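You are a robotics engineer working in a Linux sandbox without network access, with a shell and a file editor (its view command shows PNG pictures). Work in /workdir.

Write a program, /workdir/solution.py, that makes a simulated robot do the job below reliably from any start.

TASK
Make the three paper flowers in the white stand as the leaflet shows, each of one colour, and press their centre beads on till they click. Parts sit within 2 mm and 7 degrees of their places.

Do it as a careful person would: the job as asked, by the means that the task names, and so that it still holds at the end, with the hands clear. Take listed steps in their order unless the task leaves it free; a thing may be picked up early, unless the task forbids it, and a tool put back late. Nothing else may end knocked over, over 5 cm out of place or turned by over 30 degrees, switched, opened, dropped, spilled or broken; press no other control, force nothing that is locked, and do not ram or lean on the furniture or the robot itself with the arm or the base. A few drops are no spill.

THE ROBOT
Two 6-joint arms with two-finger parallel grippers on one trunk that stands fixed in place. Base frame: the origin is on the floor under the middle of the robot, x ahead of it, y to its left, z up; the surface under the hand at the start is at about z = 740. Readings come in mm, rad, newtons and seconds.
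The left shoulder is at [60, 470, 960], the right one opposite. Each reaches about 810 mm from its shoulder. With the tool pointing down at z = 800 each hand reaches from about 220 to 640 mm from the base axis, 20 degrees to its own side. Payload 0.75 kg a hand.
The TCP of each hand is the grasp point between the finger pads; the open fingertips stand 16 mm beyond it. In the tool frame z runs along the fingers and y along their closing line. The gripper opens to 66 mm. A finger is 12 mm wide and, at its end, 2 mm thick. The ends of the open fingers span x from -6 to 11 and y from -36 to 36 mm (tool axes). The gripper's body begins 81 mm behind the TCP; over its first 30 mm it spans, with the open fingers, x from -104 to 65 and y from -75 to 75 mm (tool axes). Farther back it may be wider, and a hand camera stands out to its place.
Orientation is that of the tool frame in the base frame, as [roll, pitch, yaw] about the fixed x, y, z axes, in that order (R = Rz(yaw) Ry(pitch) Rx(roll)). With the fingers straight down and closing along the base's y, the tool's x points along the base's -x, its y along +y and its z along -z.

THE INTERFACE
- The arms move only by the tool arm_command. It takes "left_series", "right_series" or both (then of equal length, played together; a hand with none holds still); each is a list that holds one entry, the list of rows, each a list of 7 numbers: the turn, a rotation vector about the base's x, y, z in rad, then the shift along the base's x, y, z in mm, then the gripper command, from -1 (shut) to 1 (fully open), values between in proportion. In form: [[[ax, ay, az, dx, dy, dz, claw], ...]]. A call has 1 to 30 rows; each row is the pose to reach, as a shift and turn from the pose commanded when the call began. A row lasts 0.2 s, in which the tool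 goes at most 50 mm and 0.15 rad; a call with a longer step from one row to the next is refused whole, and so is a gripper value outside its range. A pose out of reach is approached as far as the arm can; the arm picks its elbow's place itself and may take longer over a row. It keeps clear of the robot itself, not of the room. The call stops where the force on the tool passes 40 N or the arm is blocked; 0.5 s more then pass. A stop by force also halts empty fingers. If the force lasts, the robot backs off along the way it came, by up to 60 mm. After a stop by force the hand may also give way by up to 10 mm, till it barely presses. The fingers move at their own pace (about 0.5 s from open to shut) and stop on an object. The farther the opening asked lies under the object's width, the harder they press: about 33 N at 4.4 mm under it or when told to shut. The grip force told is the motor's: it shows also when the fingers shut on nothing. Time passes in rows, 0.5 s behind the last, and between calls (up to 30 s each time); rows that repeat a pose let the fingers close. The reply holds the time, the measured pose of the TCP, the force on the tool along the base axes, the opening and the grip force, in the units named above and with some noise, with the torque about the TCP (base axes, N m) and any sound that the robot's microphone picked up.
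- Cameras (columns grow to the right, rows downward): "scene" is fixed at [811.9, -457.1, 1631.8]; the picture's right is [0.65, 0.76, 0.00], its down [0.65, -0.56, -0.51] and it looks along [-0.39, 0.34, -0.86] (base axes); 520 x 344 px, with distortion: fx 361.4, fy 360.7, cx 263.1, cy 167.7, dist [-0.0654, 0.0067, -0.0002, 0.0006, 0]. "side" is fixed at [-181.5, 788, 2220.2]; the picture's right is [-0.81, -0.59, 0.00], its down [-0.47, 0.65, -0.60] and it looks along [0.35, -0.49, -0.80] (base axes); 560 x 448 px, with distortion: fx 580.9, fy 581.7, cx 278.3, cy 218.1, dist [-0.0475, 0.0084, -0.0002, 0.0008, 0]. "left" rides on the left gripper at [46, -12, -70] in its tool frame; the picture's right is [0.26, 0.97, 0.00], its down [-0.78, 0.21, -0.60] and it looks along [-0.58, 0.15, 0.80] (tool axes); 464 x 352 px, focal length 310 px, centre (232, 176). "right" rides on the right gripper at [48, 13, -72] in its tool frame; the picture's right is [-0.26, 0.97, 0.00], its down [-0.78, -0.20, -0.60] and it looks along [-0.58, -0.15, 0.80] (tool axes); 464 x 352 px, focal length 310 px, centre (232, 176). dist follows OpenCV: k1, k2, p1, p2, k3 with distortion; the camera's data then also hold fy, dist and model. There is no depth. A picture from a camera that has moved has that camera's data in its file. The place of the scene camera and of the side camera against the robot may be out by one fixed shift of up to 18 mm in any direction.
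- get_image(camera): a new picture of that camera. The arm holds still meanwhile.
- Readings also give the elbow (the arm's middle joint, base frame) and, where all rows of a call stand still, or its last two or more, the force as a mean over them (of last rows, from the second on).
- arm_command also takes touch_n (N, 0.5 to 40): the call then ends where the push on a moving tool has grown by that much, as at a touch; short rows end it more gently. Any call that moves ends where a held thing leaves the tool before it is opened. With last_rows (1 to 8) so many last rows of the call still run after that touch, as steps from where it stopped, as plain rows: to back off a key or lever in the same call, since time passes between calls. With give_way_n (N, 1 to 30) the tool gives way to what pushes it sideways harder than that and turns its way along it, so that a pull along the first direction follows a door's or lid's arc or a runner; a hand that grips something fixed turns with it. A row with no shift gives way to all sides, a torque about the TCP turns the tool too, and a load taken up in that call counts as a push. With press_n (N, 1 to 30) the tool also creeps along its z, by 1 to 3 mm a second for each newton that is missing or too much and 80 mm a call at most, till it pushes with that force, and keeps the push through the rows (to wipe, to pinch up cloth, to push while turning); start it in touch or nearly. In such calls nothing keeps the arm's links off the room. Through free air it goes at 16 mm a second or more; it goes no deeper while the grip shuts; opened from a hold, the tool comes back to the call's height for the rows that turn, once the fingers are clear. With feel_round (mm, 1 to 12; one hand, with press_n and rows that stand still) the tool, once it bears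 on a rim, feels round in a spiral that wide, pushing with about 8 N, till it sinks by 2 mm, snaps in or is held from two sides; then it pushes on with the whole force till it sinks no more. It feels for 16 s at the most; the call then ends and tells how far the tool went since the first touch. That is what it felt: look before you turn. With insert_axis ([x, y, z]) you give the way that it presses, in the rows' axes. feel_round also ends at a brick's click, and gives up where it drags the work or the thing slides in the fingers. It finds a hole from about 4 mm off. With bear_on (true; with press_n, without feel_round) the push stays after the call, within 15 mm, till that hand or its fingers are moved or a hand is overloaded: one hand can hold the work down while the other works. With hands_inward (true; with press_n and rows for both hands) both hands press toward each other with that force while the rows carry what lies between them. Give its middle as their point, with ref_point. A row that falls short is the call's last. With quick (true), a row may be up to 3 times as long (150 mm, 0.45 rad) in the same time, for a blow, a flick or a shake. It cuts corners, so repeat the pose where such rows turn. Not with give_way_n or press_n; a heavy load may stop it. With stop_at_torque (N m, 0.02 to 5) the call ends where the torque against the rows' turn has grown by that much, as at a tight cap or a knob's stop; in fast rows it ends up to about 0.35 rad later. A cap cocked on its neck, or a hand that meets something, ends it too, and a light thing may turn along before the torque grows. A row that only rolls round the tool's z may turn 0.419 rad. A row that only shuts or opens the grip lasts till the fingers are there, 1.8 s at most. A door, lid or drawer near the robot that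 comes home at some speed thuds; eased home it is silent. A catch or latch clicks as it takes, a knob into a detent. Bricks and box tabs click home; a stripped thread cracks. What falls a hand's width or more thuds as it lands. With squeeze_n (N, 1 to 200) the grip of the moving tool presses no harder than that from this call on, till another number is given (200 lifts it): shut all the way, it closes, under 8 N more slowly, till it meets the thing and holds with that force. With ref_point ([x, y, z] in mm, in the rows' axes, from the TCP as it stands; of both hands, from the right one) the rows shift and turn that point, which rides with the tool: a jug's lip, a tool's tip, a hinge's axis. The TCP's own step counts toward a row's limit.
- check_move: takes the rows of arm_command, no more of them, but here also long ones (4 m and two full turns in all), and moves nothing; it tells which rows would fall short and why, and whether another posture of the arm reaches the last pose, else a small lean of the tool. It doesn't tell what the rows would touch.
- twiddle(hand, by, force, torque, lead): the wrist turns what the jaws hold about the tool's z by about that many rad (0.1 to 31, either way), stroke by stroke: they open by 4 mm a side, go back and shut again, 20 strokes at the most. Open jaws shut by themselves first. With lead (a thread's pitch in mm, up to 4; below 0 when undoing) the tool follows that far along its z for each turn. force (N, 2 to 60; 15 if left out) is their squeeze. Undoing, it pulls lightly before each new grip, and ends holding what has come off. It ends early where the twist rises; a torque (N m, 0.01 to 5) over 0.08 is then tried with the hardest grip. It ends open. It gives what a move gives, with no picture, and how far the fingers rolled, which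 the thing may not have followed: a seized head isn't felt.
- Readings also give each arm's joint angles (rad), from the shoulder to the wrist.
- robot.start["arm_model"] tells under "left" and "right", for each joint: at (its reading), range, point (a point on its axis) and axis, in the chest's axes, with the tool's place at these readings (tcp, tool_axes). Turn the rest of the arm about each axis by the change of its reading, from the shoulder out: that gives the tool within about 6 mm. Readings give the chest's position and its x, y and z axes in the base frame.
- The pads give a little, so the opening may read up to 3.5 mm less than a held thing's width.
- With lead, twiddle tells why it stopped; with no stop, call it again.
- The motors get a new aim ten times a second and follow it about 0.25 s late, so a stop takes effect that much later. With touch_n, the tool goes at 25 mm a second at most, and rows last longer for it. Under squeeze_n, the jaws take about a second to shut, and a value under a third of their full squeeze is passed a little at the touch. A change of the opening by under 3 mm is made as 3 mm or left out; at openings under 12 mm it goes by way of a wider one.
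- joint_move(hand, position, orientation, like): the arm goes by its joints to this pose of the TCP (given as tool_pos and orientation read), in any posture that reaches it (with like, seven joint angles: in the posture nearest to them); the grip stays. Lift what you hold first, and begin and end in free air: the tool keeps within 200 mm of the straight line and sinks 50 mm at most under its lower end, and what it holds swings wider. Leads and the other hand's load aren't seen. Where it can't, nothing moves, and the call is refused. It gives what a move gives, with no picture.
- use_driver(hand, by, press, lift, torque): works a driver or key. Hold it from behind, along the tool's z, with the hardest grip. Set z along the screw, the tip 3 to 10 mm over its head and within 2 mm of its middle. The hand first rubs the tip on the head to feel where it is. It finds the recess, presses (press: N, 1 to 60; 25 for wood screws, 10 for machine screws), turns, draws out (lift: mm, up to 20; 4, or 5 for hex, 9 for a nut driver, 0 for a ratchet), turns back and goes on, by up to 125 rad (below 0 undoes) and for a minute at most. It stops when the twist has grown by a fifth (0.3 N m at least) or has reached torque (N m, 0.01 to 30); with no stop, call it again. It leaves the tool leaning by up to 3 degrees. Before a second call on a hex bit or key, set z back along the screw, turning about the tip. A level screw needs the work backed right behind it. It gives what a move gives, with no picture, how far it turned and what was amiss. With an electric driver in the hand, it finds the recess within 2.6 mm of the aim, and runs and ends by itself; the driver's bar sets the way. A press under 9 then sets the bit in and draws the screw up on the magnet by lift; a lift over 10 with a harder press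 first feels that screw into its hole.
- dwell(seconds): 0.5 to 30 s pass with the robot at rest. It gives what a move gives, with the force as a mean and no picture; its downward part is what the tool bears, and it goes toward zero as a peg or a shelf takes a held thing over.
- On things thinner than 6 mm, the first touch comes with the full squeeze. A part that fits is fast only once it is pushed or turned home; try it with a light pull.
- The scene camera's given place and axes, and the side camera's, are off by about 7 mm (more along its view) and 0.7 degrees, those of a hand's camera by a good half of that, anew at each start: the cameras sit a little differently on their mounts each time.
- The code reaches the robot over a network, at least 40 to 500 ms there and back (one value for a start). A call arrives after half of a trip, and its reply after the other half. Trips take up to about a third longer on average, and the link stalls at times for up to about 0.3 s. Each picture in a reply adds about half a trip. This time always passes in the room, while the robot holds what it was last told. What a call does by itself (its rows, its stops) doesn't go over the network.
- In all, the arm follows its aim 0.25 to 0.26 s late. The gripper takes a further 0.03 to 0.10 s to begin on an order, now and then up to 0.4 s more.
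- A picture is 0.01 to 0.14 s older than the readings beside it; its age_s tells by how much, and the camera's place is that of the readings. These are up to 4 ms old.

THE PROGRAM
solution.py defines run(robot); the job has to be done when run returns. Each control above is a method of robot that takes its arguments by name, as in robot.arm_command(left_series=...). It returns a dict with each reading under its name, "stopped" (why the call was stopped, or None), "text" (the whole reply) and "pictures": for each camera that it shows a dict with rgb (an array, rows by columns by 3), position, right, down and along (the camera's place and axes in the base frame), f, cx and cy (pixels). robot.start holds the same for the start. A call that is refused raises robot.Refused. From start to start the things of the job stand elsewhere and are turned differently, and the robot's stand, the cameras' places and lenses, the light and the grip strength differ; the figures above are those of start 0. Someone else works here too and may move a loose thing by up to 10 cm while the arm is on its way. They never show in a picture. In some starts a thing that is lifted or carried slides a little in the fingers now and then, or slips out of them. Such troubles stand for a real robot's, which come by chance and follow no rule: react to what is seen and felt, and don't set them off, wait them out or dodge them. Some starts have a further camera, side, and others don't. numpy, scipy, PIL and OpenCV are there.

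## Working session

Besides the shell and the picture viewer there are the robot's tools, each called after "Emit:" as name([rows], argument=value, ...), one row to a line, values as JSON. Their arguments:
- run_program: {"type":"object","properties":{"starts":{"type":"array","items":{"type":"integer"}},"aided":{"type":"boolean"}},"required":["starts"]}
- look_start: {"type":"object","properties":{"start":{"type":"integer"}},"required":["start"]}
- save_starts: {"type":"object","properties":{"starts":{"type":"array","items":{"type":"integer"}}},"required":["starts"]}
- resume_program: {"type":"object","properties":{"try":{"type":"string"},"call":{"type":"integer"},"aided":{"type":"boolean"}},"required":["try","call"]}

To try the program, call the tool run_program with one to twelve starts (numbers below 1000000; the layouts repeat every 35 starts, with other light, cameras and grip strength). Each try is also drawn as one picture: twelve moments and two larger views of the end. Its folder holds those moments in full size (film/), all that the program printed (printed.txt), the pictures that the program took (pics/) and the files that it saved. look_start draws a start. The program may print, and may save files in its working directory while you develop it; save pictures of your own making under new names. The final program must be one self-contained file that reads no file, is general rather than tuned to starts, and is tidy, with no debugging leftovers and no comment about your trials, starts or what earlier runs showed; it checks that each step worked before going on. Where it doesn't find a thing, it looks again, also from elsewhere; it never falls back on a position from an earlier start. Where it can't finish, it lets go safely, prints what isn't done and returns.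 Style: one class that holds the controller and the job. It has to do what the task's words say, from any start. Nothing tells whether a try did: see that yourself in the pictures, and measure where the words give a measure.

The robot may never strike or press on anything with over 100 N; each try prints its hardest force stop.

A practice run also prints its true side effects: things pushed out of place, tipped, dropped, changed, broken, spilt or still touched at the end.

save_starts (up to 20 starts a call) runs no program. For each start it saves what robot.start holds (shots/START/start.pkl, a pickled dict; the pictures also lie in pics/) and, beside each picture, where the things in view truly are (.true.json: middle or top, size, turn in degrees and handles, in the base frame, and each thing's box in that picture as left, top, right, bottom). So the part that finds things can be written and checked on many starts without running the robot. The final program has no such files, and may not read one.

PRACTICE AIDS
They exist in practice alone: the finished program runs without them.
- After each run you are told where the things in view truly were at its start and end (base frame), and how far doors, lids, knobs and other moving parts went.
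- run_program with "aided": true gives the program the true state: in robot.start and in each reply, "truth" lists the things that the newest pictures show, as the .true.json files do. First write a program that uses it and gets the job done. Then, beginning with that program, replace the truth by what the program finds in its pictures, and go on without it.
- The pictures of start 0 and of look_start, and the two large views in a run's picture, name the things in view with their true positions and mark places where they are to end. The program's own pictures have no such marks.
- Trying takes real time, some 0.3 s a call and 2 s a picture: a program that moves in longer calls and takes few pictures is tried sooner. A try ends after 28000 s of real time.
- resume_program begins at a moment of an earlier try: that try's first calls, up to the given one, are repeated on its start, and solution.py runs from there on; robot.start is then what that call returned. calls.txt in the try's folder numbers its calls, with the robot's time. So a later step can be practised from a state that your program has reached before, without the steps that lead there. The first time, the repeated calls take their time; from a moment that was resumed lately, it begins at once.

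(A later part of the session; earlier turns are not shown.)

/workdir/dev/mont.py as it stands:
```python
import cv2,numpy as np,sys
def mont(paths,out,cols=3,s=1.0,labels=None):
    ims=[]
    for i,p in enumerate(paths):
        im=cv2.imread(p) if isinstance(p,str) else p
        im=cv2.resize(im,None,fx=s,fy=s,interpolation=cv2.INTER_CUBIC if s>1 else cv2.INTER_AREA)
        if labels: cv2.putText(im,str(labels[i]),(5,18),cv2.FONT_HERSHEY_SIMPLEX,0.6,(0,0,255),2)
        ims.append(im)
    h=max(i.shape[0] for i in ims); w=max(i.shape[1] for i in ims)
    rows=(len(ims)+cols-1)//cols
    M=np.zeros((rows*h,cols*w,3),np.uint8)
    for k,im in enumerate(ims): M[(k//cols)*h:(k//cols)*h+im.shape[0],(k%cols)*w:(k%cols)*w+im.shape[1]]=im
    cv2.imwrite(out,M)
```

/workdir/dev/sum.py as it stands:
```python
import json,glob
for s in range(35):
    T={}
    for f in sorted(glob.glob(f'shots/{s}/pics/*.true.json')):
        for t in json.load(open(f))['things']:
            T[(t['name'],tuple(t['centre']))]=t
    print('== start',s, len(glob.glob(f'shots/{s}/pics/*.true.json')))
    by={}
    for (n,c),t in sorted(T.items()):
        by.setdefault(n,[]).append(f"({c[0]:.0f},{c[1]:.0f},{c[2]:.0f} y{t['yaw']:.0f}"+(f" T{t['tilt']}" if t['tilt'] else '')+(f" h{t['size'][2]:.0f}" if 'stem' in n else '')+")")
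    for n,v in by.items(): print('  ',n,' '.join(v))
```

View /workdir/view/m1.png

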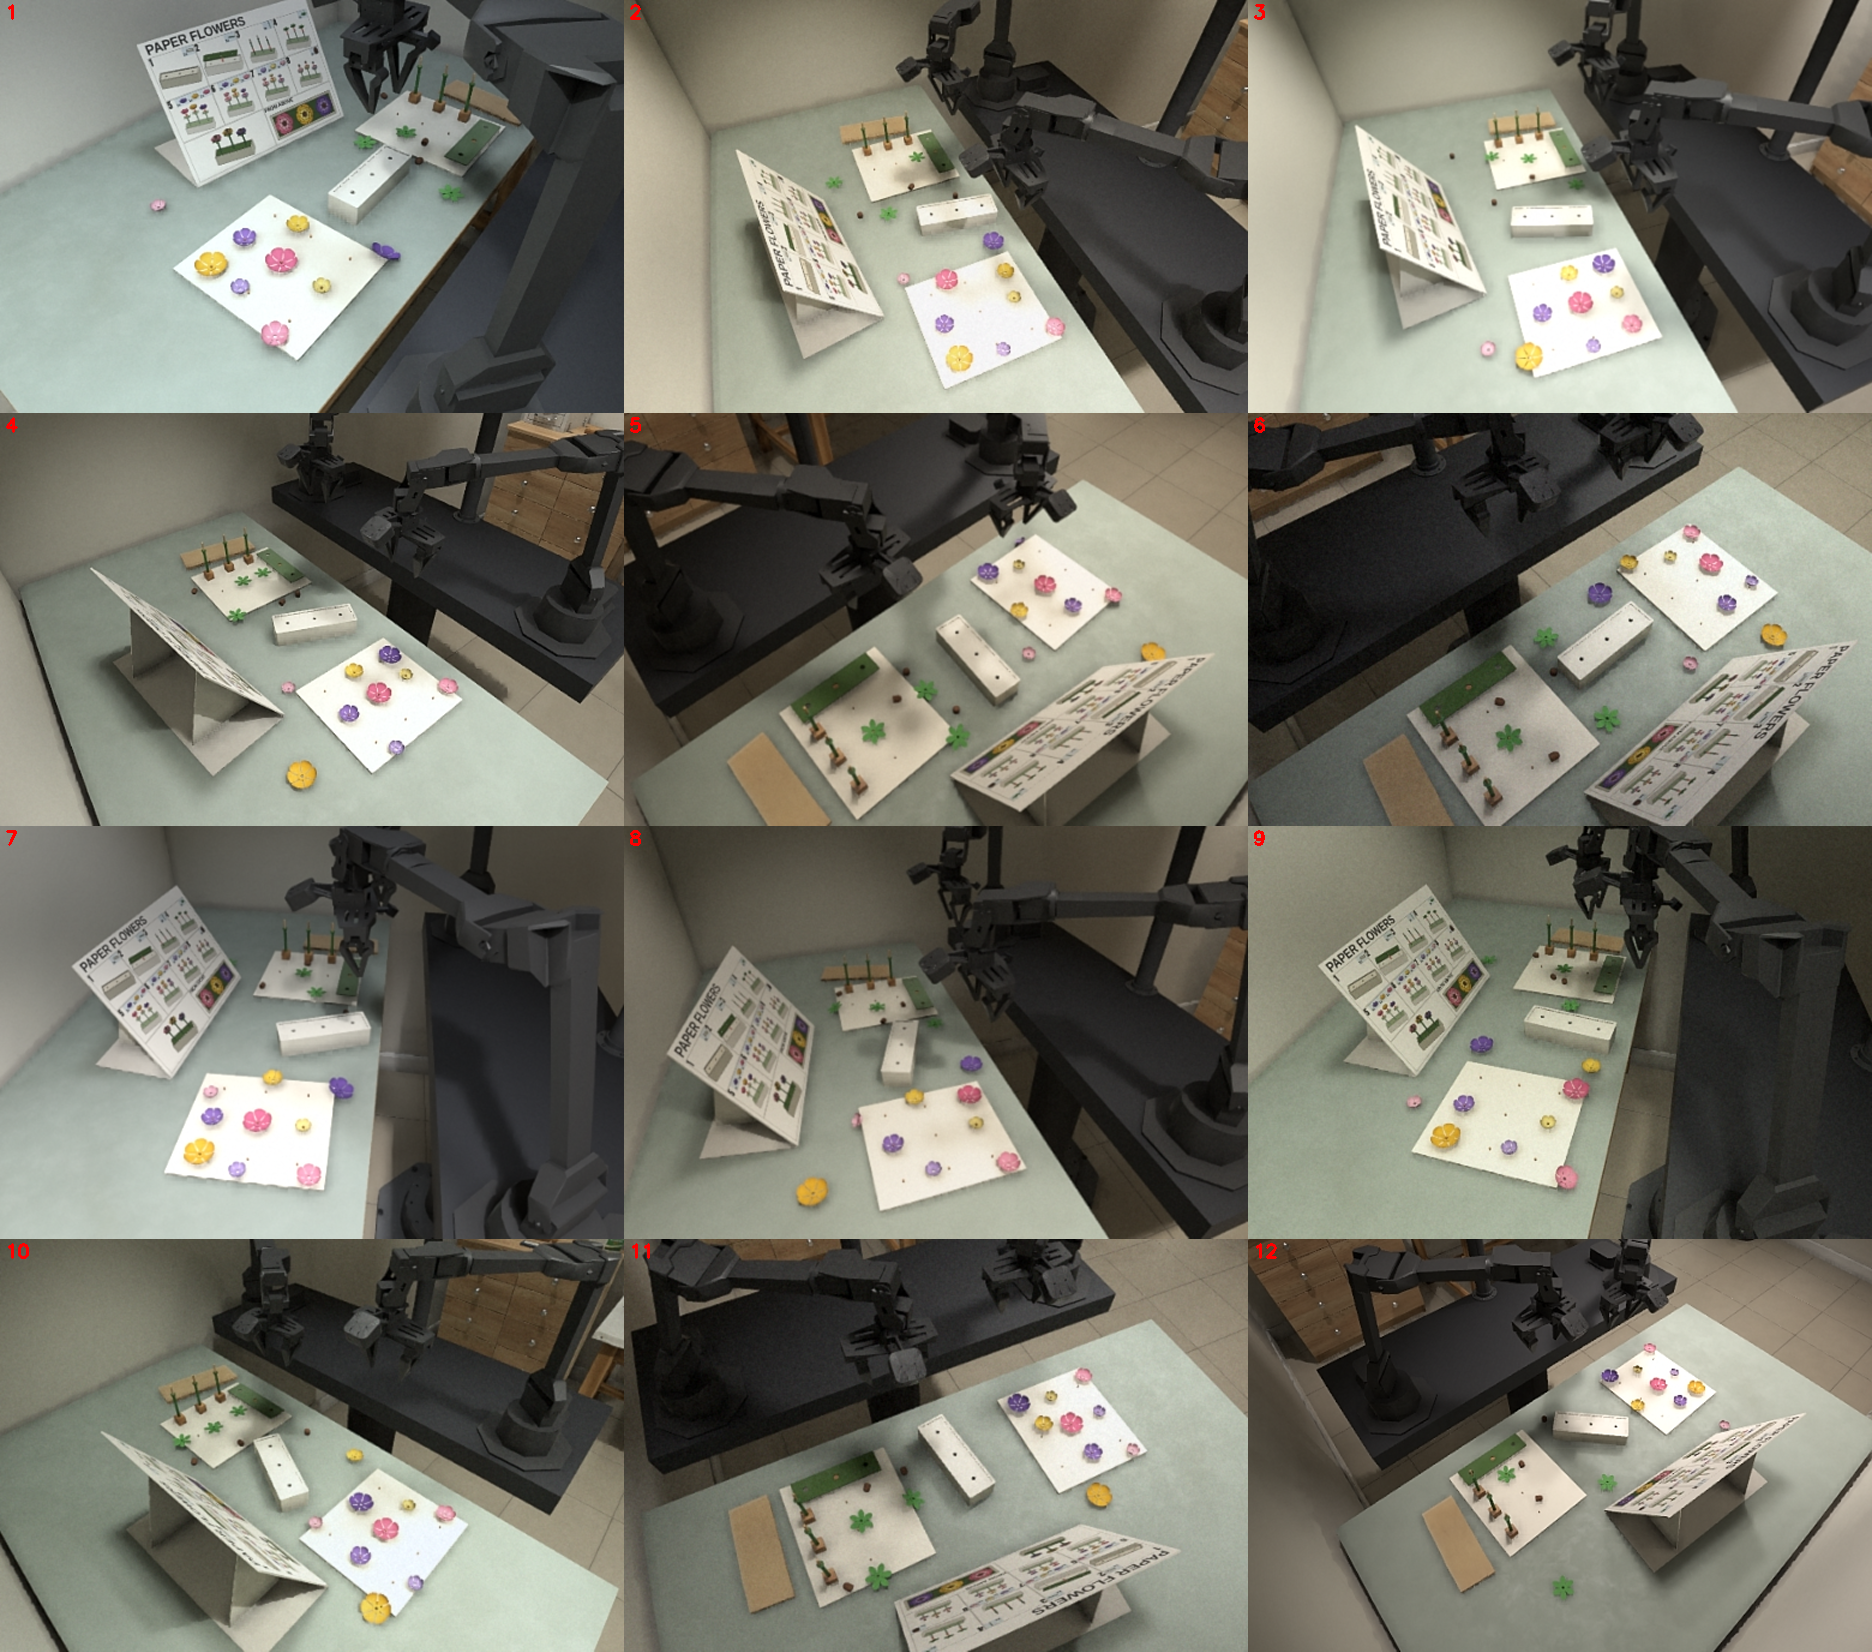

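```bash
cd /workdir; python3 dev/sum.py | tail -n +130 | grep -v "^$" | sed 's/flower stem \(([^)]*)\).*/stem \1/; s/petal cup//; s/white flower //' 
```

```text
   stem (445,-285,811 y-90 h126)
   large  (393,243,754 y-9) (490,350,754 y-90) (578,432,754 y-79)
   leaf collar (445,-200,752 y-90) (515,-200,752 y-90) (705,-223,744 y82)
   middle  (432,460,754 y78) (490,268,754 y-62) (578,350,754 y-51)
   moss card (382,-200,757 y-90)
   small  (402,350,754 y-45) (649,231,746 y167)
   stand (414,78,763 y81)
== start 17 4
   stem (395,-285,811 y-90 h126)
   large  (296,258,753 y-177 T33) (440,350,754 y-90) (645,296,746 y2)
   leaf collar (395,-200,752 y-90) (467,-236,752 y-88) (568,-199,752 y103)
   middle  (328,429,754 y-58) (440,268,754 y-62) (528,350,754 y-51)
   moss card (332,-200,757 y-90)
   small  (352,350,754 y-45) (552,437,754 y20)
   stand (470,76,763 y52)
== start 18 4
   stem (445,-285,811 y-90 h126)
   large  (396,241,754 y-149) (490,350,754 y-90) (578,432,754 y-79)
   leaf collar (515,-200,752 y-90) (524,-127,752 y159) (682,-202,744 y14)
   middle  (374,468,754 y59) (490,268,754 y-62) (578,350,754 y-51)
   moss card (382,-200,757 y-90)
   small  (402,350,754 y-45) (550,285,754 y-119)
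   stand (496,79,763 y47)
== start 19 4
   stem (395,-435,811 y-90 h126)
   large  (310,92,754 y176) (440,200,754 y-90) (528,282,754 y-79)
   leaf collar (323,-205,745 y65 T5) (395,-350,752 y-90) (576,-312,752 y-99)
   middle  (312,314,754 y-87) (440,118,754 y-62) (528,200,754 y-51)
   moss card (332,-350,757 y-90)
   small  (352,200,754 y-45) (566,91,754 y-61)
   stand (365,-50,763 y169)
== start 20 4
   stem (382,-440,811 y-89 h126)
   large  (427,80,754 y-156) (440,200,754 y-90) (639,196,746 y-29)
   leaf collar (426,-350,752 y106) (556,-157,744 y0) (589,-374,744 y-65 T4)
   middle  (326,15,746 y-7) (383,316,754 y-171) (528,200,754 y-51)
   moss card (317,-356,757 y-89)
   small  (352,200,754 y-45) (530,96,754 y43)
   stand (455,-89,763 y-90)
== start 21 4
   stem (395,-335,811 y-90 h126)
   large  (299,144,746 y-100) (437,223,755 y23 T4) (571,246,754 y127)
   leaf collar (395,-250,752 y-90) (462,-218,752 y179) (589,-268,745 y38 T10)
   middle  (293,309,750 y172 T30) (355,408,754 y-73) (531,326,754 y-51)
   moss card (332,-250,757 y-90)
   small  (355,326,754 y-45) (569,134,746 y113)
   stand (399,41,763 y-91)
== start 22 4
   stem (395,-385,811 y-90 h126)
   large  (295,85,746 y-7) (440,250,754 y-90) (704,284,746 y135)
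   leaf collar (314,-154,745 y-151 T5) (395,-300,752 y-90) (535,-300,752 y-90)
   middle  (291,347,750 y70 T32) (440,168,754 y-62) (528,250,754 y-51)
   moss card (332,-300,757 y-90)
   small  (352,250,754 y-45) (572,144,754 y169)
   stand (500,-12,763 y-148)
== start 23 4
   stem (395,-335,811 y-90 h126)
   large  (310,106,746 y-80) (330,206,754 y78) (528,382,754 y-79)
   leaf collar (395,-250,752 y-90) (441,-164,752 y9) (571,-232,752 y-137)
   middle  (383,409,754 y-100) (440,218,754 y-62) (528,300,754 y-51)
   moss card (332,-250,757 y-90)
   small  (352,300,754 y-45) (660,292,746 y-62)
   stand (480,40,763 y5)
== start 24 4
   stem (395,-385,811 y-90 h126)
   large  (305,52,746 y-8) (322,153,754 y81) (534,335,754 y-80)
   leaf collar (395,-300,752 y-90) (465,-300,752 y-90) (535,-300,752 y-90)
   middle  (375,354,754 y-154) (483,135,754 y-97) (533,253,754 y-52)
   moss card (332,-300,757 y-90)
   small  (357,256,754 y-46) (697,256,746 y75)
   stand (497,7,763 y-155)
== start 25 4
   stem (345,-385,811 y-90 h126)
   large  (277,71,746 y-83) (390,250,754 y-90) (637,321,746 y-122)
   leaf collar (345,-300,752 y-90) (415,-300,752 y-90) (521,-159,745 y-59 T6)
   middle  (311,369,754 y128) (478,250,754 y-51) (491,52,746 y-142)
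   moss card (282,-300,757 y-90)
   small  (302,250,754 y-45) (582,220,746 y13)
   stand (325,-61,763 y-6)
== start 26 4
   stem (438,-288,811 y-89 h126)
   large  (369,228,752 y19 T30) (493,353,754 y-93) (599,172,746 y-158)
   leaf collar (437,-203,752 y-89) (507,-202,752 y-89) (606,-201,752 y112)
   middle  (387,466,754 y-100) (528,280,754 y-84) (581,349,754 y-54)
   moss card (374,-203,757 y-89)
   small  (406,358,754 y-48) (626,247,754 y173)
   stand (422,105,763 y-177)
== start 27 4
   stem (433,-391,811 y-88 h126)
   large  (347,114,749 y42 T19) (490,250,754 y-90) (681,324,746 y122)
   leaf collar (430,-306,752 y-88) (509,-253,752 y127) (667,-269,744 y97)
   middle  (342,323,751 y-109 T33) (485,139,754 y-36) (578,250,754 y-51)
   moss card (367,-309,757 y-88)
   small  (402,250,754 y-45) (563,184,754 y-51)
   stand (464,-55,763 y-146)
== start 28 4
   stem (445,-335,811 y-90 h126)
   large  (368,218,754 y80) (490,300,754 y-90) (703,340,746 y-157)
   leaf collar (434,-102,744 y-141 T4) (539,-85,744 y-125) (626,-93,744 y144)
   middle  (429,380,754 y-73) (490,218,754 y-62) (578,300,754 y-51)
   moss card (382,-250,757 y-90)
   small  (402,300,754 y-45) (640,136,746 y37)
   stand (449,63,763 y-148)
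== start 29 4
   stem (445,-385,811 y-90 h126)
   large  (342,147,751 y-4 T27) (350,70,746 y-172) (578,332,754 y-79)
   leaf collar (445,-300,752 y-90) (515,-300,752 y-90) (669,-310,744 y173)
   middle  (402,332,754 y-73) (442,134,754 y-170) (578,250,754 y-51)
   moss card (382,-300,757 y-90)
   small  (402,250,754 y-45) (564,84,746 y129)
   stand (462,-20,763 y-98)
== start 30 4
   stem (395,-385,811 y-90 h126)
   large  (304,137,754 y-28) (440,250,754 y-90) (734,323,746 y19)
   leaf collar (339,-124,744 y176) (395,-300,752 y-90) (757,-295,744 y35)
   middle  (377,320,754 y-53) (406,141,754 y84) (528,250,754 y-51)
   moss card (332,-300,757 y-90)
   small  (352,250,754 y-45) (669,250,746 y17)
   stand (436,5,763 y-152)
== start 31 4
   stem (445,-385,811 y-90 h126)
   large  (380,137,754 y111) (490,250,754 y-90) (578,332,754 y-79)
   leaf collar (489,-250,752 y0) (588,-109,744 y49) (617,-286,752 y-37)
   middle  (342,267,750 y-100 T31) (420,331,755 y46 T3) (578,250,754 y-51)
   moss card (382,-300,757 y-90)
   small  (402,250,754 y-45) (578,112,747 y58 T10)
   stand (411,-2,763 y-160)
== start 32 4
   stem (395,-435,811 y-90 h126)
   large  (303,18,746 y-64) (440,238,754 y70) (567,289,754 y169)
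   leaf collar (331,-167,744 y-178) (476,-278,752 y156) (584,-380,751 y-90 T33)
   middle  (301,131,754 y-72) (366,307,754 y-180) (528,200,754 y-51)
   moss card (332,-350,757 y-90)
   small  (352,200,754 y-45) (705,203,746 y8)
   stand (475,-38,763 y7)
== start 33 4
   stem (395,-285,811 y-90 h126)
   large  (303,202,747 y-24 T4) (440,350,754 y-90) (528,432,754 y-79)
   leaf collar (406,-119,752 y60) (465,-200,752 y-90) (516,-31,744 y88)
   middle  (339,460,754 y-116) (425,276,755 y18 T5) (528,350,754 y-51)
   moss card (332,-200,757 y-90)
   small  (352,350,754 y-45) (677,346,746 y-84)
   stand (470,105,763 y-39)
== start 34 4
   stem (395,-285,811 y-90 h126)
   large  (300,154,746 y-140) (321,258,754 y84) (496,231,754 y-142)
   leaf collar (395,-200,752 y-90) (482,-190,752 y-132 T1) (694,-229,744 y-71)
   middle  (357,467,754 y173) (460,318,754 y177) (528,350,754 y-51)
   moss card (332,-200,757 y-90)
   small  (352,350,754 y-45) (608,197,746 y178)
   stand (479,101,763 y10)
```

View /workdir/view/m2.png

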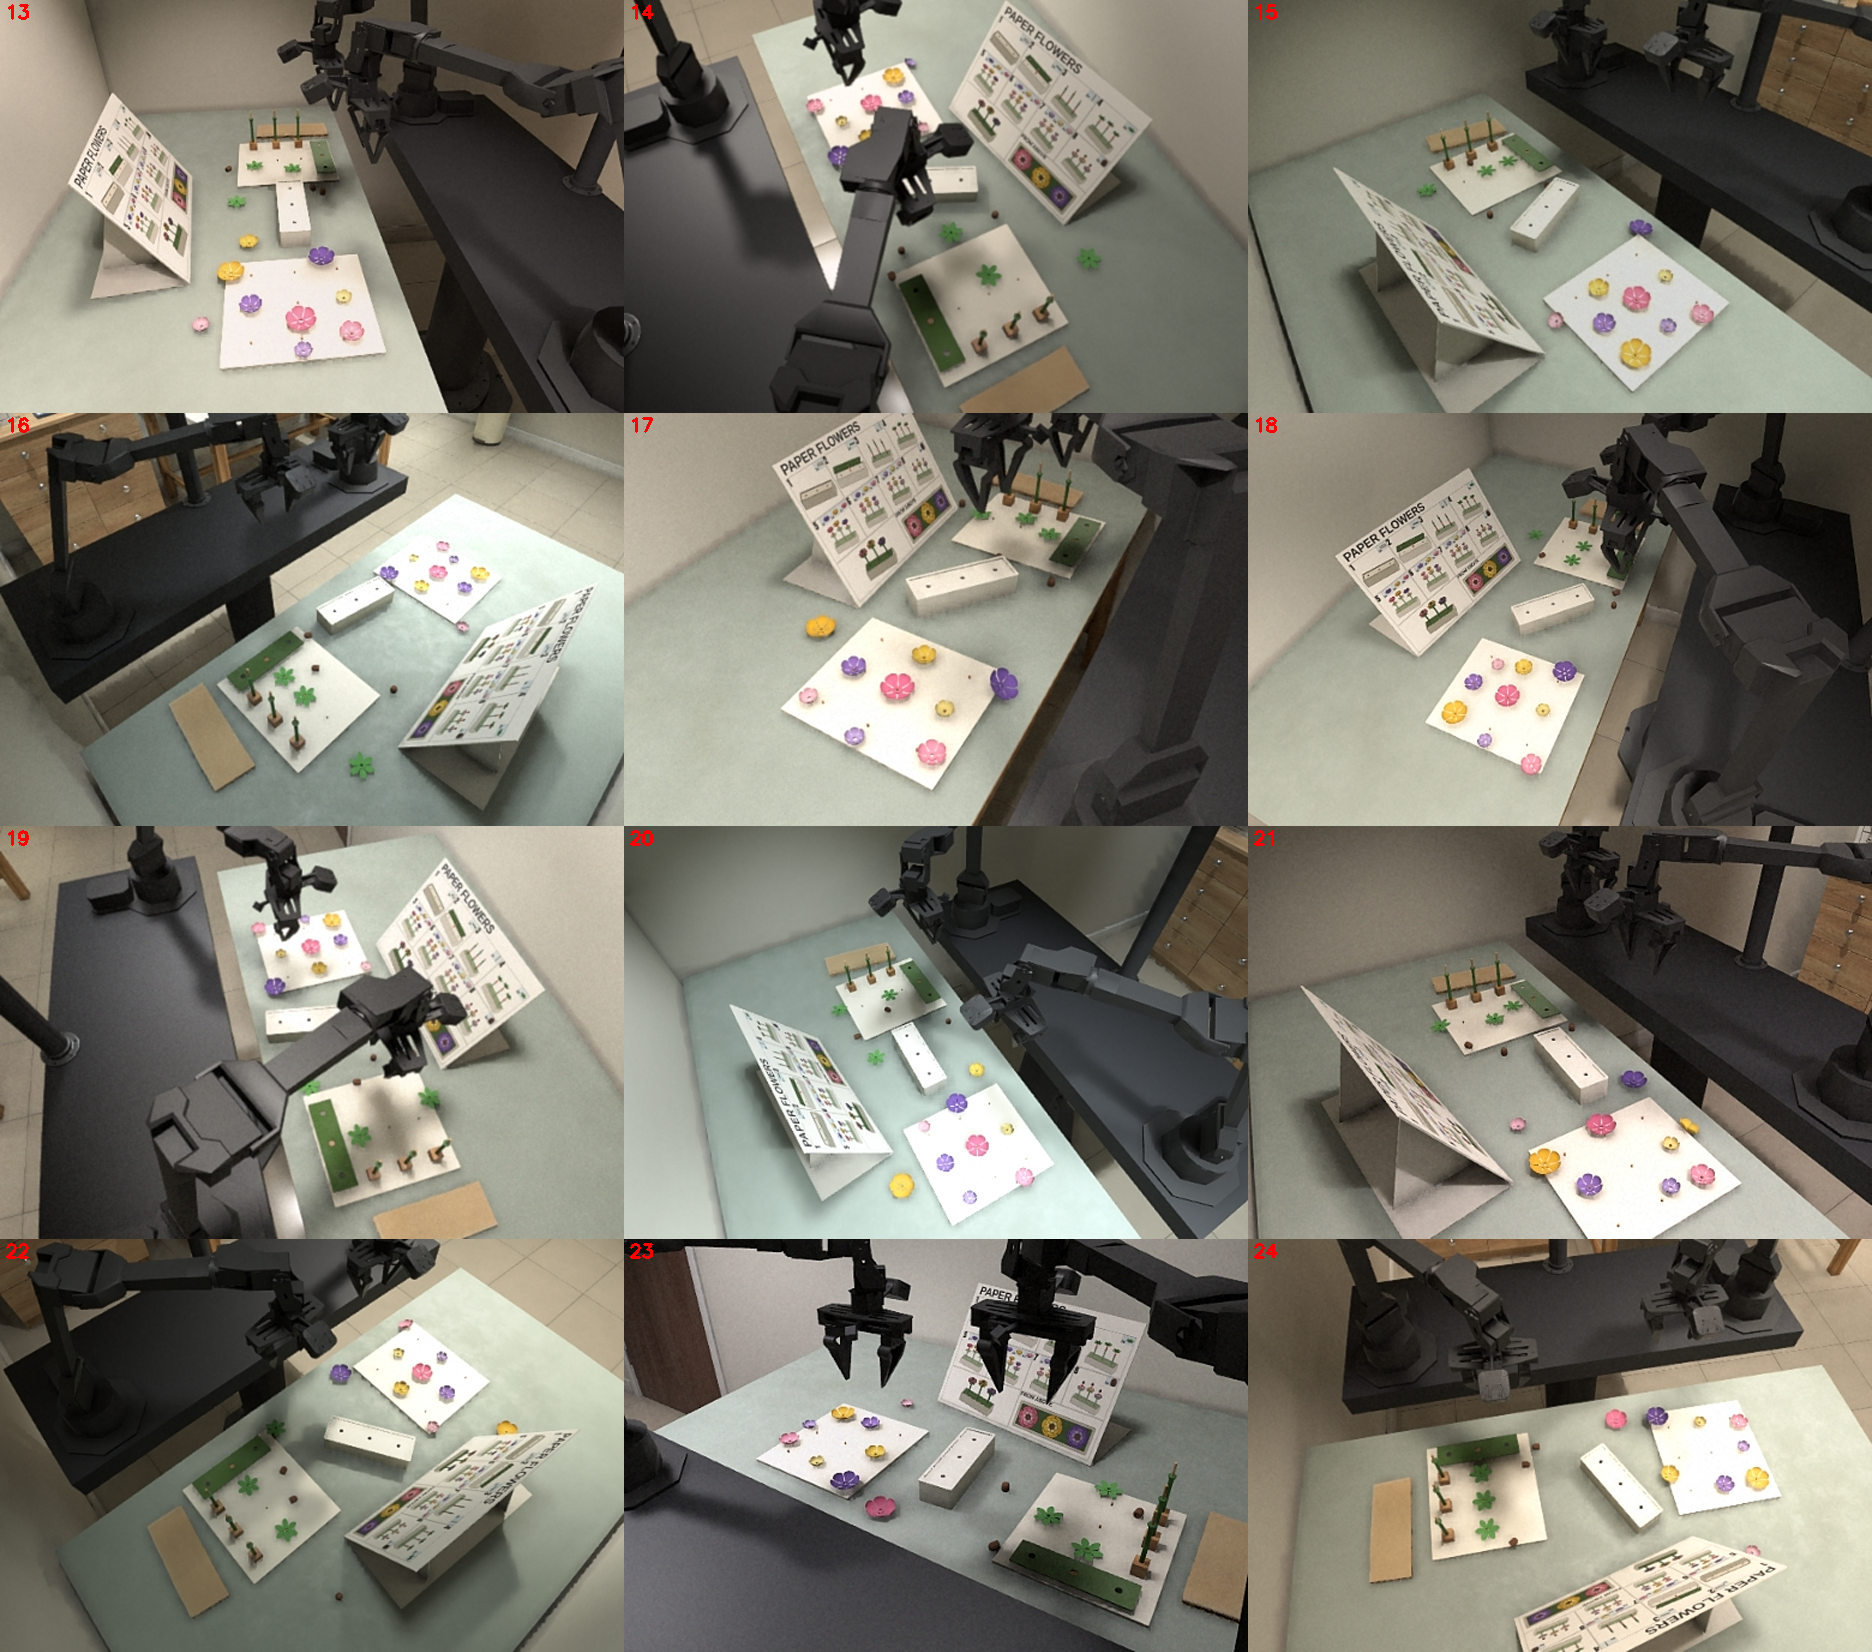

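```bash
cd /workdir; cat > dev/base.py <<'E'
import numpy as np, cv2, pickle, time
from scipy.spatial.transform import Rotation as Rot
np.set_printoptions(precision=2,suppress=True,linewidth=200)
CAM={'left':(np.array([46,-12,-70.]),np.array([[0.26,0.97,0],[-0.78,0.21,-0.6],[-0.58,0.15,0.8]]).T),
     'right':(np.array([48,13,-72.]),np.array([[-0.26,0.97,0],[-0.78,-0.2,-0.6],[-0.58,-0.15,0.8]]).T)}
def down(yaw=0,pitch=0,roll=0):
    # yaw about z; pitch>0: fingers point forward
    return (Rot.from_euler('z',yaw,degrees=True)*Rot.from_euler('y',-pitch,degrees=True)*Rot.from_euler('x',roll,degrees=True)).as_matrix()@np.diag([-1.,1,-1])
class B:
    def __init__(s,robot):
        s.r=robot; s.last=robot.start; s.grip={'left':1.,'right':1.}; s.log=[]
    def pose(s,h):
        return np.array(s.last[h+'_tool_pos'],float),Rot.from_euler('xyz',s.last[h+'_orientation']).as_matrix()
    def cmd(s,h,rows,**k):
        s.last=s.r.arm_command(**{h+'_series':[[[float(x) for x in r] for r in rows]]},**k)
        if s.last['stopped']: print('STOP',s.last['stopped'])
        return s.last
    def rel(s,h,d,rv=(0,0,0),step=30,hold=0,**k):
        d=np.array(d,float); rv=np.array(rv,float)
        n=max(1,int(np.ceil(max(np.linalg.norm(d)/step,np.linalg.norm(rv)/0.12))))
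        rows=[list(rv*(i+1)/n)+list(d*(i+1)/n)+[s.grip[h]] for i in range(n)]
        rows+=[rows[-1]]*hold
        return s.cmd(h,rows,**k)
    def go(s,h,p,R=None,it=2,**k):
        for i in range(it):
            p0,R0=s.pose(h)
            rv=Rot.from_matrix(R@R0.T).as_rotvec() if R is not None else np.zeros(3)
            s.rel(h,np.array(p)-p0,rv,**k)
        p0,R0=s.pose(h)
        print(h,'go',np.array(p),'err',p0-p,np.degrees(Rot.from_matrix(R0@R.T).as_rotvec()) if R is not None else '','F',s.last[h+'_ft_force'],'t',s.last['clock'])
    def look(s,h,target,dist,R,it=1):
        c,A=CAM[h]
        campos=np.array(target)-R@A[:,2]*dist
        s.go(h,campos-R@c,R,it=it)
        return s.pic(h)
    def pic(s,c,tag=None):
        r=s.r.get_image(camera=c)
        s.log.append((tag,c,r))
        return r
    def save(s):
        pickle.dump(s.log,open('log.pkl','wb'))
E
cat > dev/e1.py <<'E'
def run(robot):
    b=B(robot)
    import os; print(os.getcwd(), os.listdir('.'), os.path.exists('/workdir/dev'))
    r=b.pic('left'); print({k:v for k,v in r.items() if k!='pictures'})
    b.go('right',[330,-330,1050],down())
    print(b.last['text']); print(b.last.keys(), b.last['pictures'].keys())
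    # leaflet
    b.look('left',[760,-20,850],330,down(0,25))
    for y,z,x in ((-20,800,720),(70,800,720),(-120,800,720),(70,890,770),(-20,890,770),(-120,890,770)):
        b.look('left',[x,y,z],170,down(0,25))
    b.go('left',[400,100,950],down())
    b.look('left',[457,-30,787],180,down(0,-10))
    b.look('left',[457,40,787],130,down(0,0))
    b.save()
E
cat dev/base.py dev/e1.py > solution.py
python3 - <<'E'
import json,numpy as np
# leaflet corner estimate
c=json.load(open('/workdir/shots/0/pics/000_right.json'))
def ray(c,u,v): return np.array(c['along'])+np.array(c['right'])*(u-c['cx'])/c['f']+np.array(c['down'])*(v-c['cy'])/c['f']
def hit(c,u,v,z):
    r=ray(c,u,v); p=np.array(c['position']); return p+r*(z-p[2])/r[2]
print(hit(c,793/3,710/3,740))
print('stand hole',hit(c,980/3,327/3,785), 'collar', hit(c,697/3,414/3,756))
c=json.load(open('/workdir/shots/0/pics/000_left.json'))
print(hit(c,620/3,824/3,740))
c=json.load(open('/workdir/shots/0/pics/000_scene.json'))
print(hit(c,952/3,860/3,740),hit(c,1243/3,547/3,740), hit(c,1210/3,945/3,1000),hit(c,1548/3,503/3,1000))
E
```

```text
[ 697.8405294  -199.64108547  740.        ]
stand hole [447.89718694 -76.83829999 785.        ] collar [ 474.2800325 -202.4683674  756.       ]
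[720.26289551 201.4606901  740.        ]
[ 744.57646502 -226.54737003  740.        ] [721.35483963 182.98209123 740.        ] [ 888.27326284 -219.41035557 1000.        ] [ 862.39917017  180.97174536 1000.        ]
```

```bash
cd /workdir; cat > dev/e1.py <<'E'
def run(robot):
    b=B(robot)
    import os; print(os.getcwd(), os.listdir('.'), os.path.exists('/workdir/dev'))
    r=b.pic('left'); print({k:v for k,v in r.items() if k!='pictures'})
    b.go('right',[330,-330,1050],down())
    print(b.last['text']); print(b.last.keys(), b.last['pictures'].keys())
    b.look('left',[800,-20,860],350,down(0,22))
    for y,z,x in ((-120,790,760),(70,790,760),(120,865,803),(30,865,803),(-60,865,803),(-150,865,803),(-150,935,845),(-60,935,845),(30,935,845),(120,935,845)):
        b.look('left',[x,y,z],165,down(0,22))
    b.go('left',[400,100,950],down())
    b.look('left',[457,-30,787],200,down(0,-10))
    b.look('left',[457,40,787],140,down(0,0))
    b.save()
E
cat dev/base.py dev/e1.py > solution.py
```

```text
(no output)
```

Emit:
run_program(starts=[0], aided=true)

```text
start 0: the program ran to its end; ended at 28 s after 31 calls; force stops 0; side effects: none; picture: runs/004_start0/film.png
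truly, at the start (base frame, mm): white flower stand middle [457.0, -30.0, 763.0], turned -87.0 degrees; moss card middle [382.0, -300.0, 757.0], turned -90.0 degrees; flower stem middle [585.0, -385.0, 811.0], turned -90.0 degrees; leaf collar middle [693.0, -280.0, 744.0], turned -164.0 degrees; large petal cup middle [471.0, 254.0, 754.0], turned 89.0 degrees; middle petal cup middle [413.0, 342.0, 754.0], turned -77.0 degrees; small petal cup middle [631.0, 329.0, 754.0], turned 91.0 degrees; flower stem middle [515.0, -385.0, 811.0], turned -90.0 degrees; leaf collar middle [515.0, -300.0, 752.0], turned -90.0 degrees; large petal cup middle [610.0, 73.0, 746.0], turned 174.0 degrees; middle petal cup middle [458.0, 143.0, 754.0], turned -44.0 degrees; small petal cup middle [408.0, 260.0, 754.0], turned -49.0 degrees; flower stem middle [445.0, -385.0, 811.0], turned -90.0 degrees; leaf collar middle [502.0, -227.0, 752.0], turned 176.0 degrees; large petal cup middle [377.0, 130.0, 751.0], turned 54.0 degrees; middle petal cup middle [584.0, 249.0, 754.0], turned -55.0 degrees
truly, at the end (base frame, mm): white flower stand middle [457.0, -30.0, 763.0], turned -87.0 degrees; moss card middle [382.0, -300.0, 757.0], turned -90.0 degrees; flower stem middle [585.0, -385.0, 811.0], turned -90.0 degrees; leaf collar middle [693.0, -280.0, 744.0], turned -164.0 degrees; large petal cup middle [471.0, 254.0, 754.0], turned 89.0 degrees; middle petal cup middle [413.0, 342.0, 754.0], turned -77.0 degrees; small petal cup middle [631.0, 329.0, 754.0], turned 91.0 degrees; flower stem middle [515.0, -385.0, 811.0], turned -90.0 degrees; leaf collar middle [515.0, -300.0, 752.0], turned -90.0 degrees; large petal cup middle [610.0, 73.0, 746.0], turned 174.0 degrees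; middle petal cup middle [458.0, 143.0, 754.0], turned -44.0 degrees; small petal cup middle [408.0, 260.0, 754.0], turned -49.0 degrees; flower stem middle [445.0, -385.0, 811.0], turned -90.0 degrees; leaf collar middle [502.0, -227.0, 752.0], turned 176.0 degrees; large petal cup middle [377.0, 130.0, 751.0], turned 54.0 degrees; middle petal cup middle [584.0, 249.0, 754.0], turned -55.0 degrees
_force: 0.1
left_joint angles: [0.897, 0.253, 0.0, 1.445, -0.002, 1.463, 0.892]
left_elbow: [143.0, 366.0, 1235.0]
right_tool_pos: [329.4, -330.8, 1049.6]
right_orientation: [3.14, -0.004, -3.142]
right_ft_force: [4.4, 2.1, 1.4]
right_torque: [-0.03, 0.06, -0.04]
right_grip_width: 66.0
right_grasp_force: 0.1
right_joint angles: [0.475, -0.182, 0.0, 1.808, 0.003, 1.518, 0.473]
right_elbow: [63.9, -468.1, 1265.9]
right joints allow a turn about the tool's z of: [2.443, -3.491]
chest position: [0.1, -0.1, 960.1]
chest axes: [[1.0, 0.0, 0.0], [0.0, 1.0, 0.0], [0.0, 0.0, 1.0]]
dict_keys(['stopped', 'text', 'clock', 'left_tool_pos', 'left_orientation', 'left_ft_force', 'left_torque', 'left_grip_width', 'left_grasp_force', 'left_joint angles', 'left_elbow', 'right_tool_pos', 'right_orientation', 'right_ft_force', 'right_torque', 'right_grip_width', 'right_grasp_force', 'right_joint angles', 'right_elbow', "right joints allow a turn about the tool's z of", 'chest position', 'chest axes', 'truth', 'pictures']) dict_keys([])
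left go [575.76 -60.5  995.9 ] err [-128.96   98.     -6.2 ] [ 1.09 12.37 -0.31] F [-2.6, 3.5, 0.1] t 5.5
left go [ 690.69 -132.75  828.87] err [-241.09  167.75  162.33] [ 0.42 11.63 -0.5 ] F [1.0, -0.3, -0.6] t 7.0
left go [690.69  57.25 828.87] err [-226.09  -17.45  151.13] [ 0.2  11.23  0.02] F [0.4, 0.2, -0.6] t 8.5
left go [733.69 107.25 903.87] err [-263.49  -64.05   75.03] [ 0.42 10.6  -0.5 ] F [-1.7, 2.0, 0.7] t 9.9
left go [733.69  17.25 903.87] err [-262.69   25.85   73.53] [ 0.53 10.6  -0.46] F [-1.8, 1.6, 1.1] t 11.5
left go [733.69 -72.75 903.87] err [-259.99  115.25   73.83] [ 0.02 10.2  -0.5 ] F [-0.7, -0.5, 1.7] t 13.0
left go [ 733.69 -162.75  903.87] err [-259.09  204.75   73.63] [-0.04  9.97 -0.52] F [-0.4, -0.4, 0.9] t 14.5
left go [ 775.69 -162.75  973.87] err [-300.49  203.95    3.33] [-0.21  9.8  -0.57] F [0.6, 0.6, 0.3] t 16.0
left go [775.69 -72.75 973.87] err [-300.39  114.15    2.93] [-0.1   9.91 -0.53] F [-0.7, 0.0, 0.9] t 17.5
left go [775.69  17.25 973.87] err [-298.79   24.75    0.63] [-0.1   9.91 -0.48] F [-0.6, 1.1, 1.1] t 19.0
left go [775.69 107.25 973.87] err [-295.99  -63.45    0.23] [-0.1   9.8  -0.48] F [-0.9, -0.5, 0.5] t 20.5
left go [400 100 950] err [ 0.4  1.5 -0.8] [0.38 0.29 0.32] F [4.8, -5.6, -0.6] t 23.8
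left go [403.69 -48.   887.79] err [-1.69 58.   22.71] [ 0.05 -3.41  0.49] F [0.8, 0.0, -0.4] t 25.7
left go [421.8  31.  829. ] err [-7.2 -3.2 -6.2] [-0.09  0.57 -0.32] F [7.3, -9.4, -1.5] t 27.7
```

```bash
cd /workdir; ls runs/004_start0 runs/004_start0/*/ | head -60; head -c 2500 runs/004_start0/printed.txt | cut -c1-400; echo; cat runs/004_start0/calls.txt | cut -c1-250 | head -20
```

```text
runs/004_start0:
calls.txt
film
film.png
log.pkl
pics
printed.txt
solution.py

runs/004_start0/film/:
00_0s.png
01_5s.png
02_5s.png
03_11s.png
04_11s.png
05_18s.png
06_18s.png
07_23s.png
08_23s.png
09_28s.png
10_28s.png
11_28s.png

runs/004_start0/pics/:
000_left.json
000_left.png
000_right.json
000_right.png
000_scene.json
000_scene.png
000_side.json
000_side.png
001_left.json
001_left.png
006_left.json
006_left.png
008_left.json
008_left.png
010_left.json
010_left.png
012_left.json
012_left.png
015_left.json
015_left.png
017_left.json
017_left.png
019_left.json
019_left.png
021_left.json
021_left.png
024_left.json
024_left.png
026_left.json
026_left.png
028_left.json
028_left.png
033_left.json
033_left.png
035_left.json
035_left.png
/workdir/runs/004_start0 ['.link', 'solution.py', 'printed.txt', 'pics'] True
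{'stopped': None, 'text': 'taken', 'taken': '', 'truth': [{'name': 'white flower stand', 'centre': [457.0, -30.0, 763.0], 'size': [210.0, 68.0, 47.0], 'yaw': -87.0, 'tilt': 0, 'foot_top_z': [740.0, 787.0]}, {'name': 'moss card', 'centre': [382.0, -300.0, 757.0], 'size': [196.0, 54.0, 3.0], 'yaw': -90.0, 'tilt': 0, 'foot_top_z': [756.0, 759.0]}, {'name': 'flower stem', 'centre': [585.0, -385.0, 811
right go [ 330 -330 1050] err [-0.6 -0.8 -0.4] [ 0.09  0.23 -

1 0.2 s get_image
2 2.4 s arm_command
3 3.4 s arm_command
4 5.5 s arm_command
5 5.8 s get_image
6 7.0 s arm_command
7 7.3 s get_image
8 8.5 s arm_command
9 8.8 s get_image
10 9.9 s arm_command
11 10.2 s get_image
12 11.5 s arm_command
13 11.8 s get_image
14 13.0 s arm_command
15 13.3 s get_image
16 14.5 s arm_command
17 14.8 s get_image
18 16.0 s arm_command
19 16.3 s get_image
20 17.5 s arm_command
```

```bash
cd /workdir; grep -n -i "STOP\|short\|reach" runs/004_start0/printed.txt | cut -c1-300| head; cat > dev/kin.py <<'E'
import numpy as np, pickle
from scipy.spatial.transform import Rotation as Rot
np.set_printoptions(precision=2,suppress=True,linewidth=200)
d=pickle.load(open('/workdir/shots/0/start.pkl','rb'))
for h in ('left','right'):
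    m=d['arm_model'][h]
    P=np.array(m['point']); 
    print(h,[np.linalg.norm(P[i+1]-P[i]) for i in range(6)], np.linalg.norm(np.array(m['tcp'])-P[5]))
E
python3 dev/kin.py; python3 -c "
import sys; sys.path.insert(0,'dev')
from mont import mont
mont(['runs/004_start0/pics/%s_left.png'%k for k in ('006','012','033','035')],'view/a.png',2,2)"
```

```text
2:{'stopped': None, 'text': 'taken', 'taken': '', 'truth': [{'name': 'white flower stand', 'centre': [457.0, -30.0, 763.0], 'size': [210.0, 68.0, 47.0], 'yaw': -87.0, 'tilt': 0, 'foot_top_z': [740.0, 787.0]}, {'name': 'moss card', 'centre': [382.0, -300.0, 757.0], 'size': [196.0, 54.0, 3.0], 'yaw': 
24:dict_keys(['stopped', 'text', 'clock', 'left_tool_pos', 'left_orientation', 'left_ft_force', 'left_torque', 'left_grip_width', 'left_grasp_force', 'left_joint angles', 'left_elbow', 'right_tool_pos', 'right_orientation', 'right_ft_force', 'right_torque', 'right_grip_width', 'right_grasp_force', '
left [np.float64(48.0), np.float64(0.0), np.float64(305.91577272183923), np.float64(199.94234168879788), np.float64(99.99574990968368), np.float64(104.82156266722988)] 199.74098227454476
right [np.float64(48.1), np.float64(0.0), np.float64(305.87221187940565), np.float64(200.06641397296048), np.float64(99.98769924345693), np.float64(104.82599868353272)] 199.7466895845836
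```

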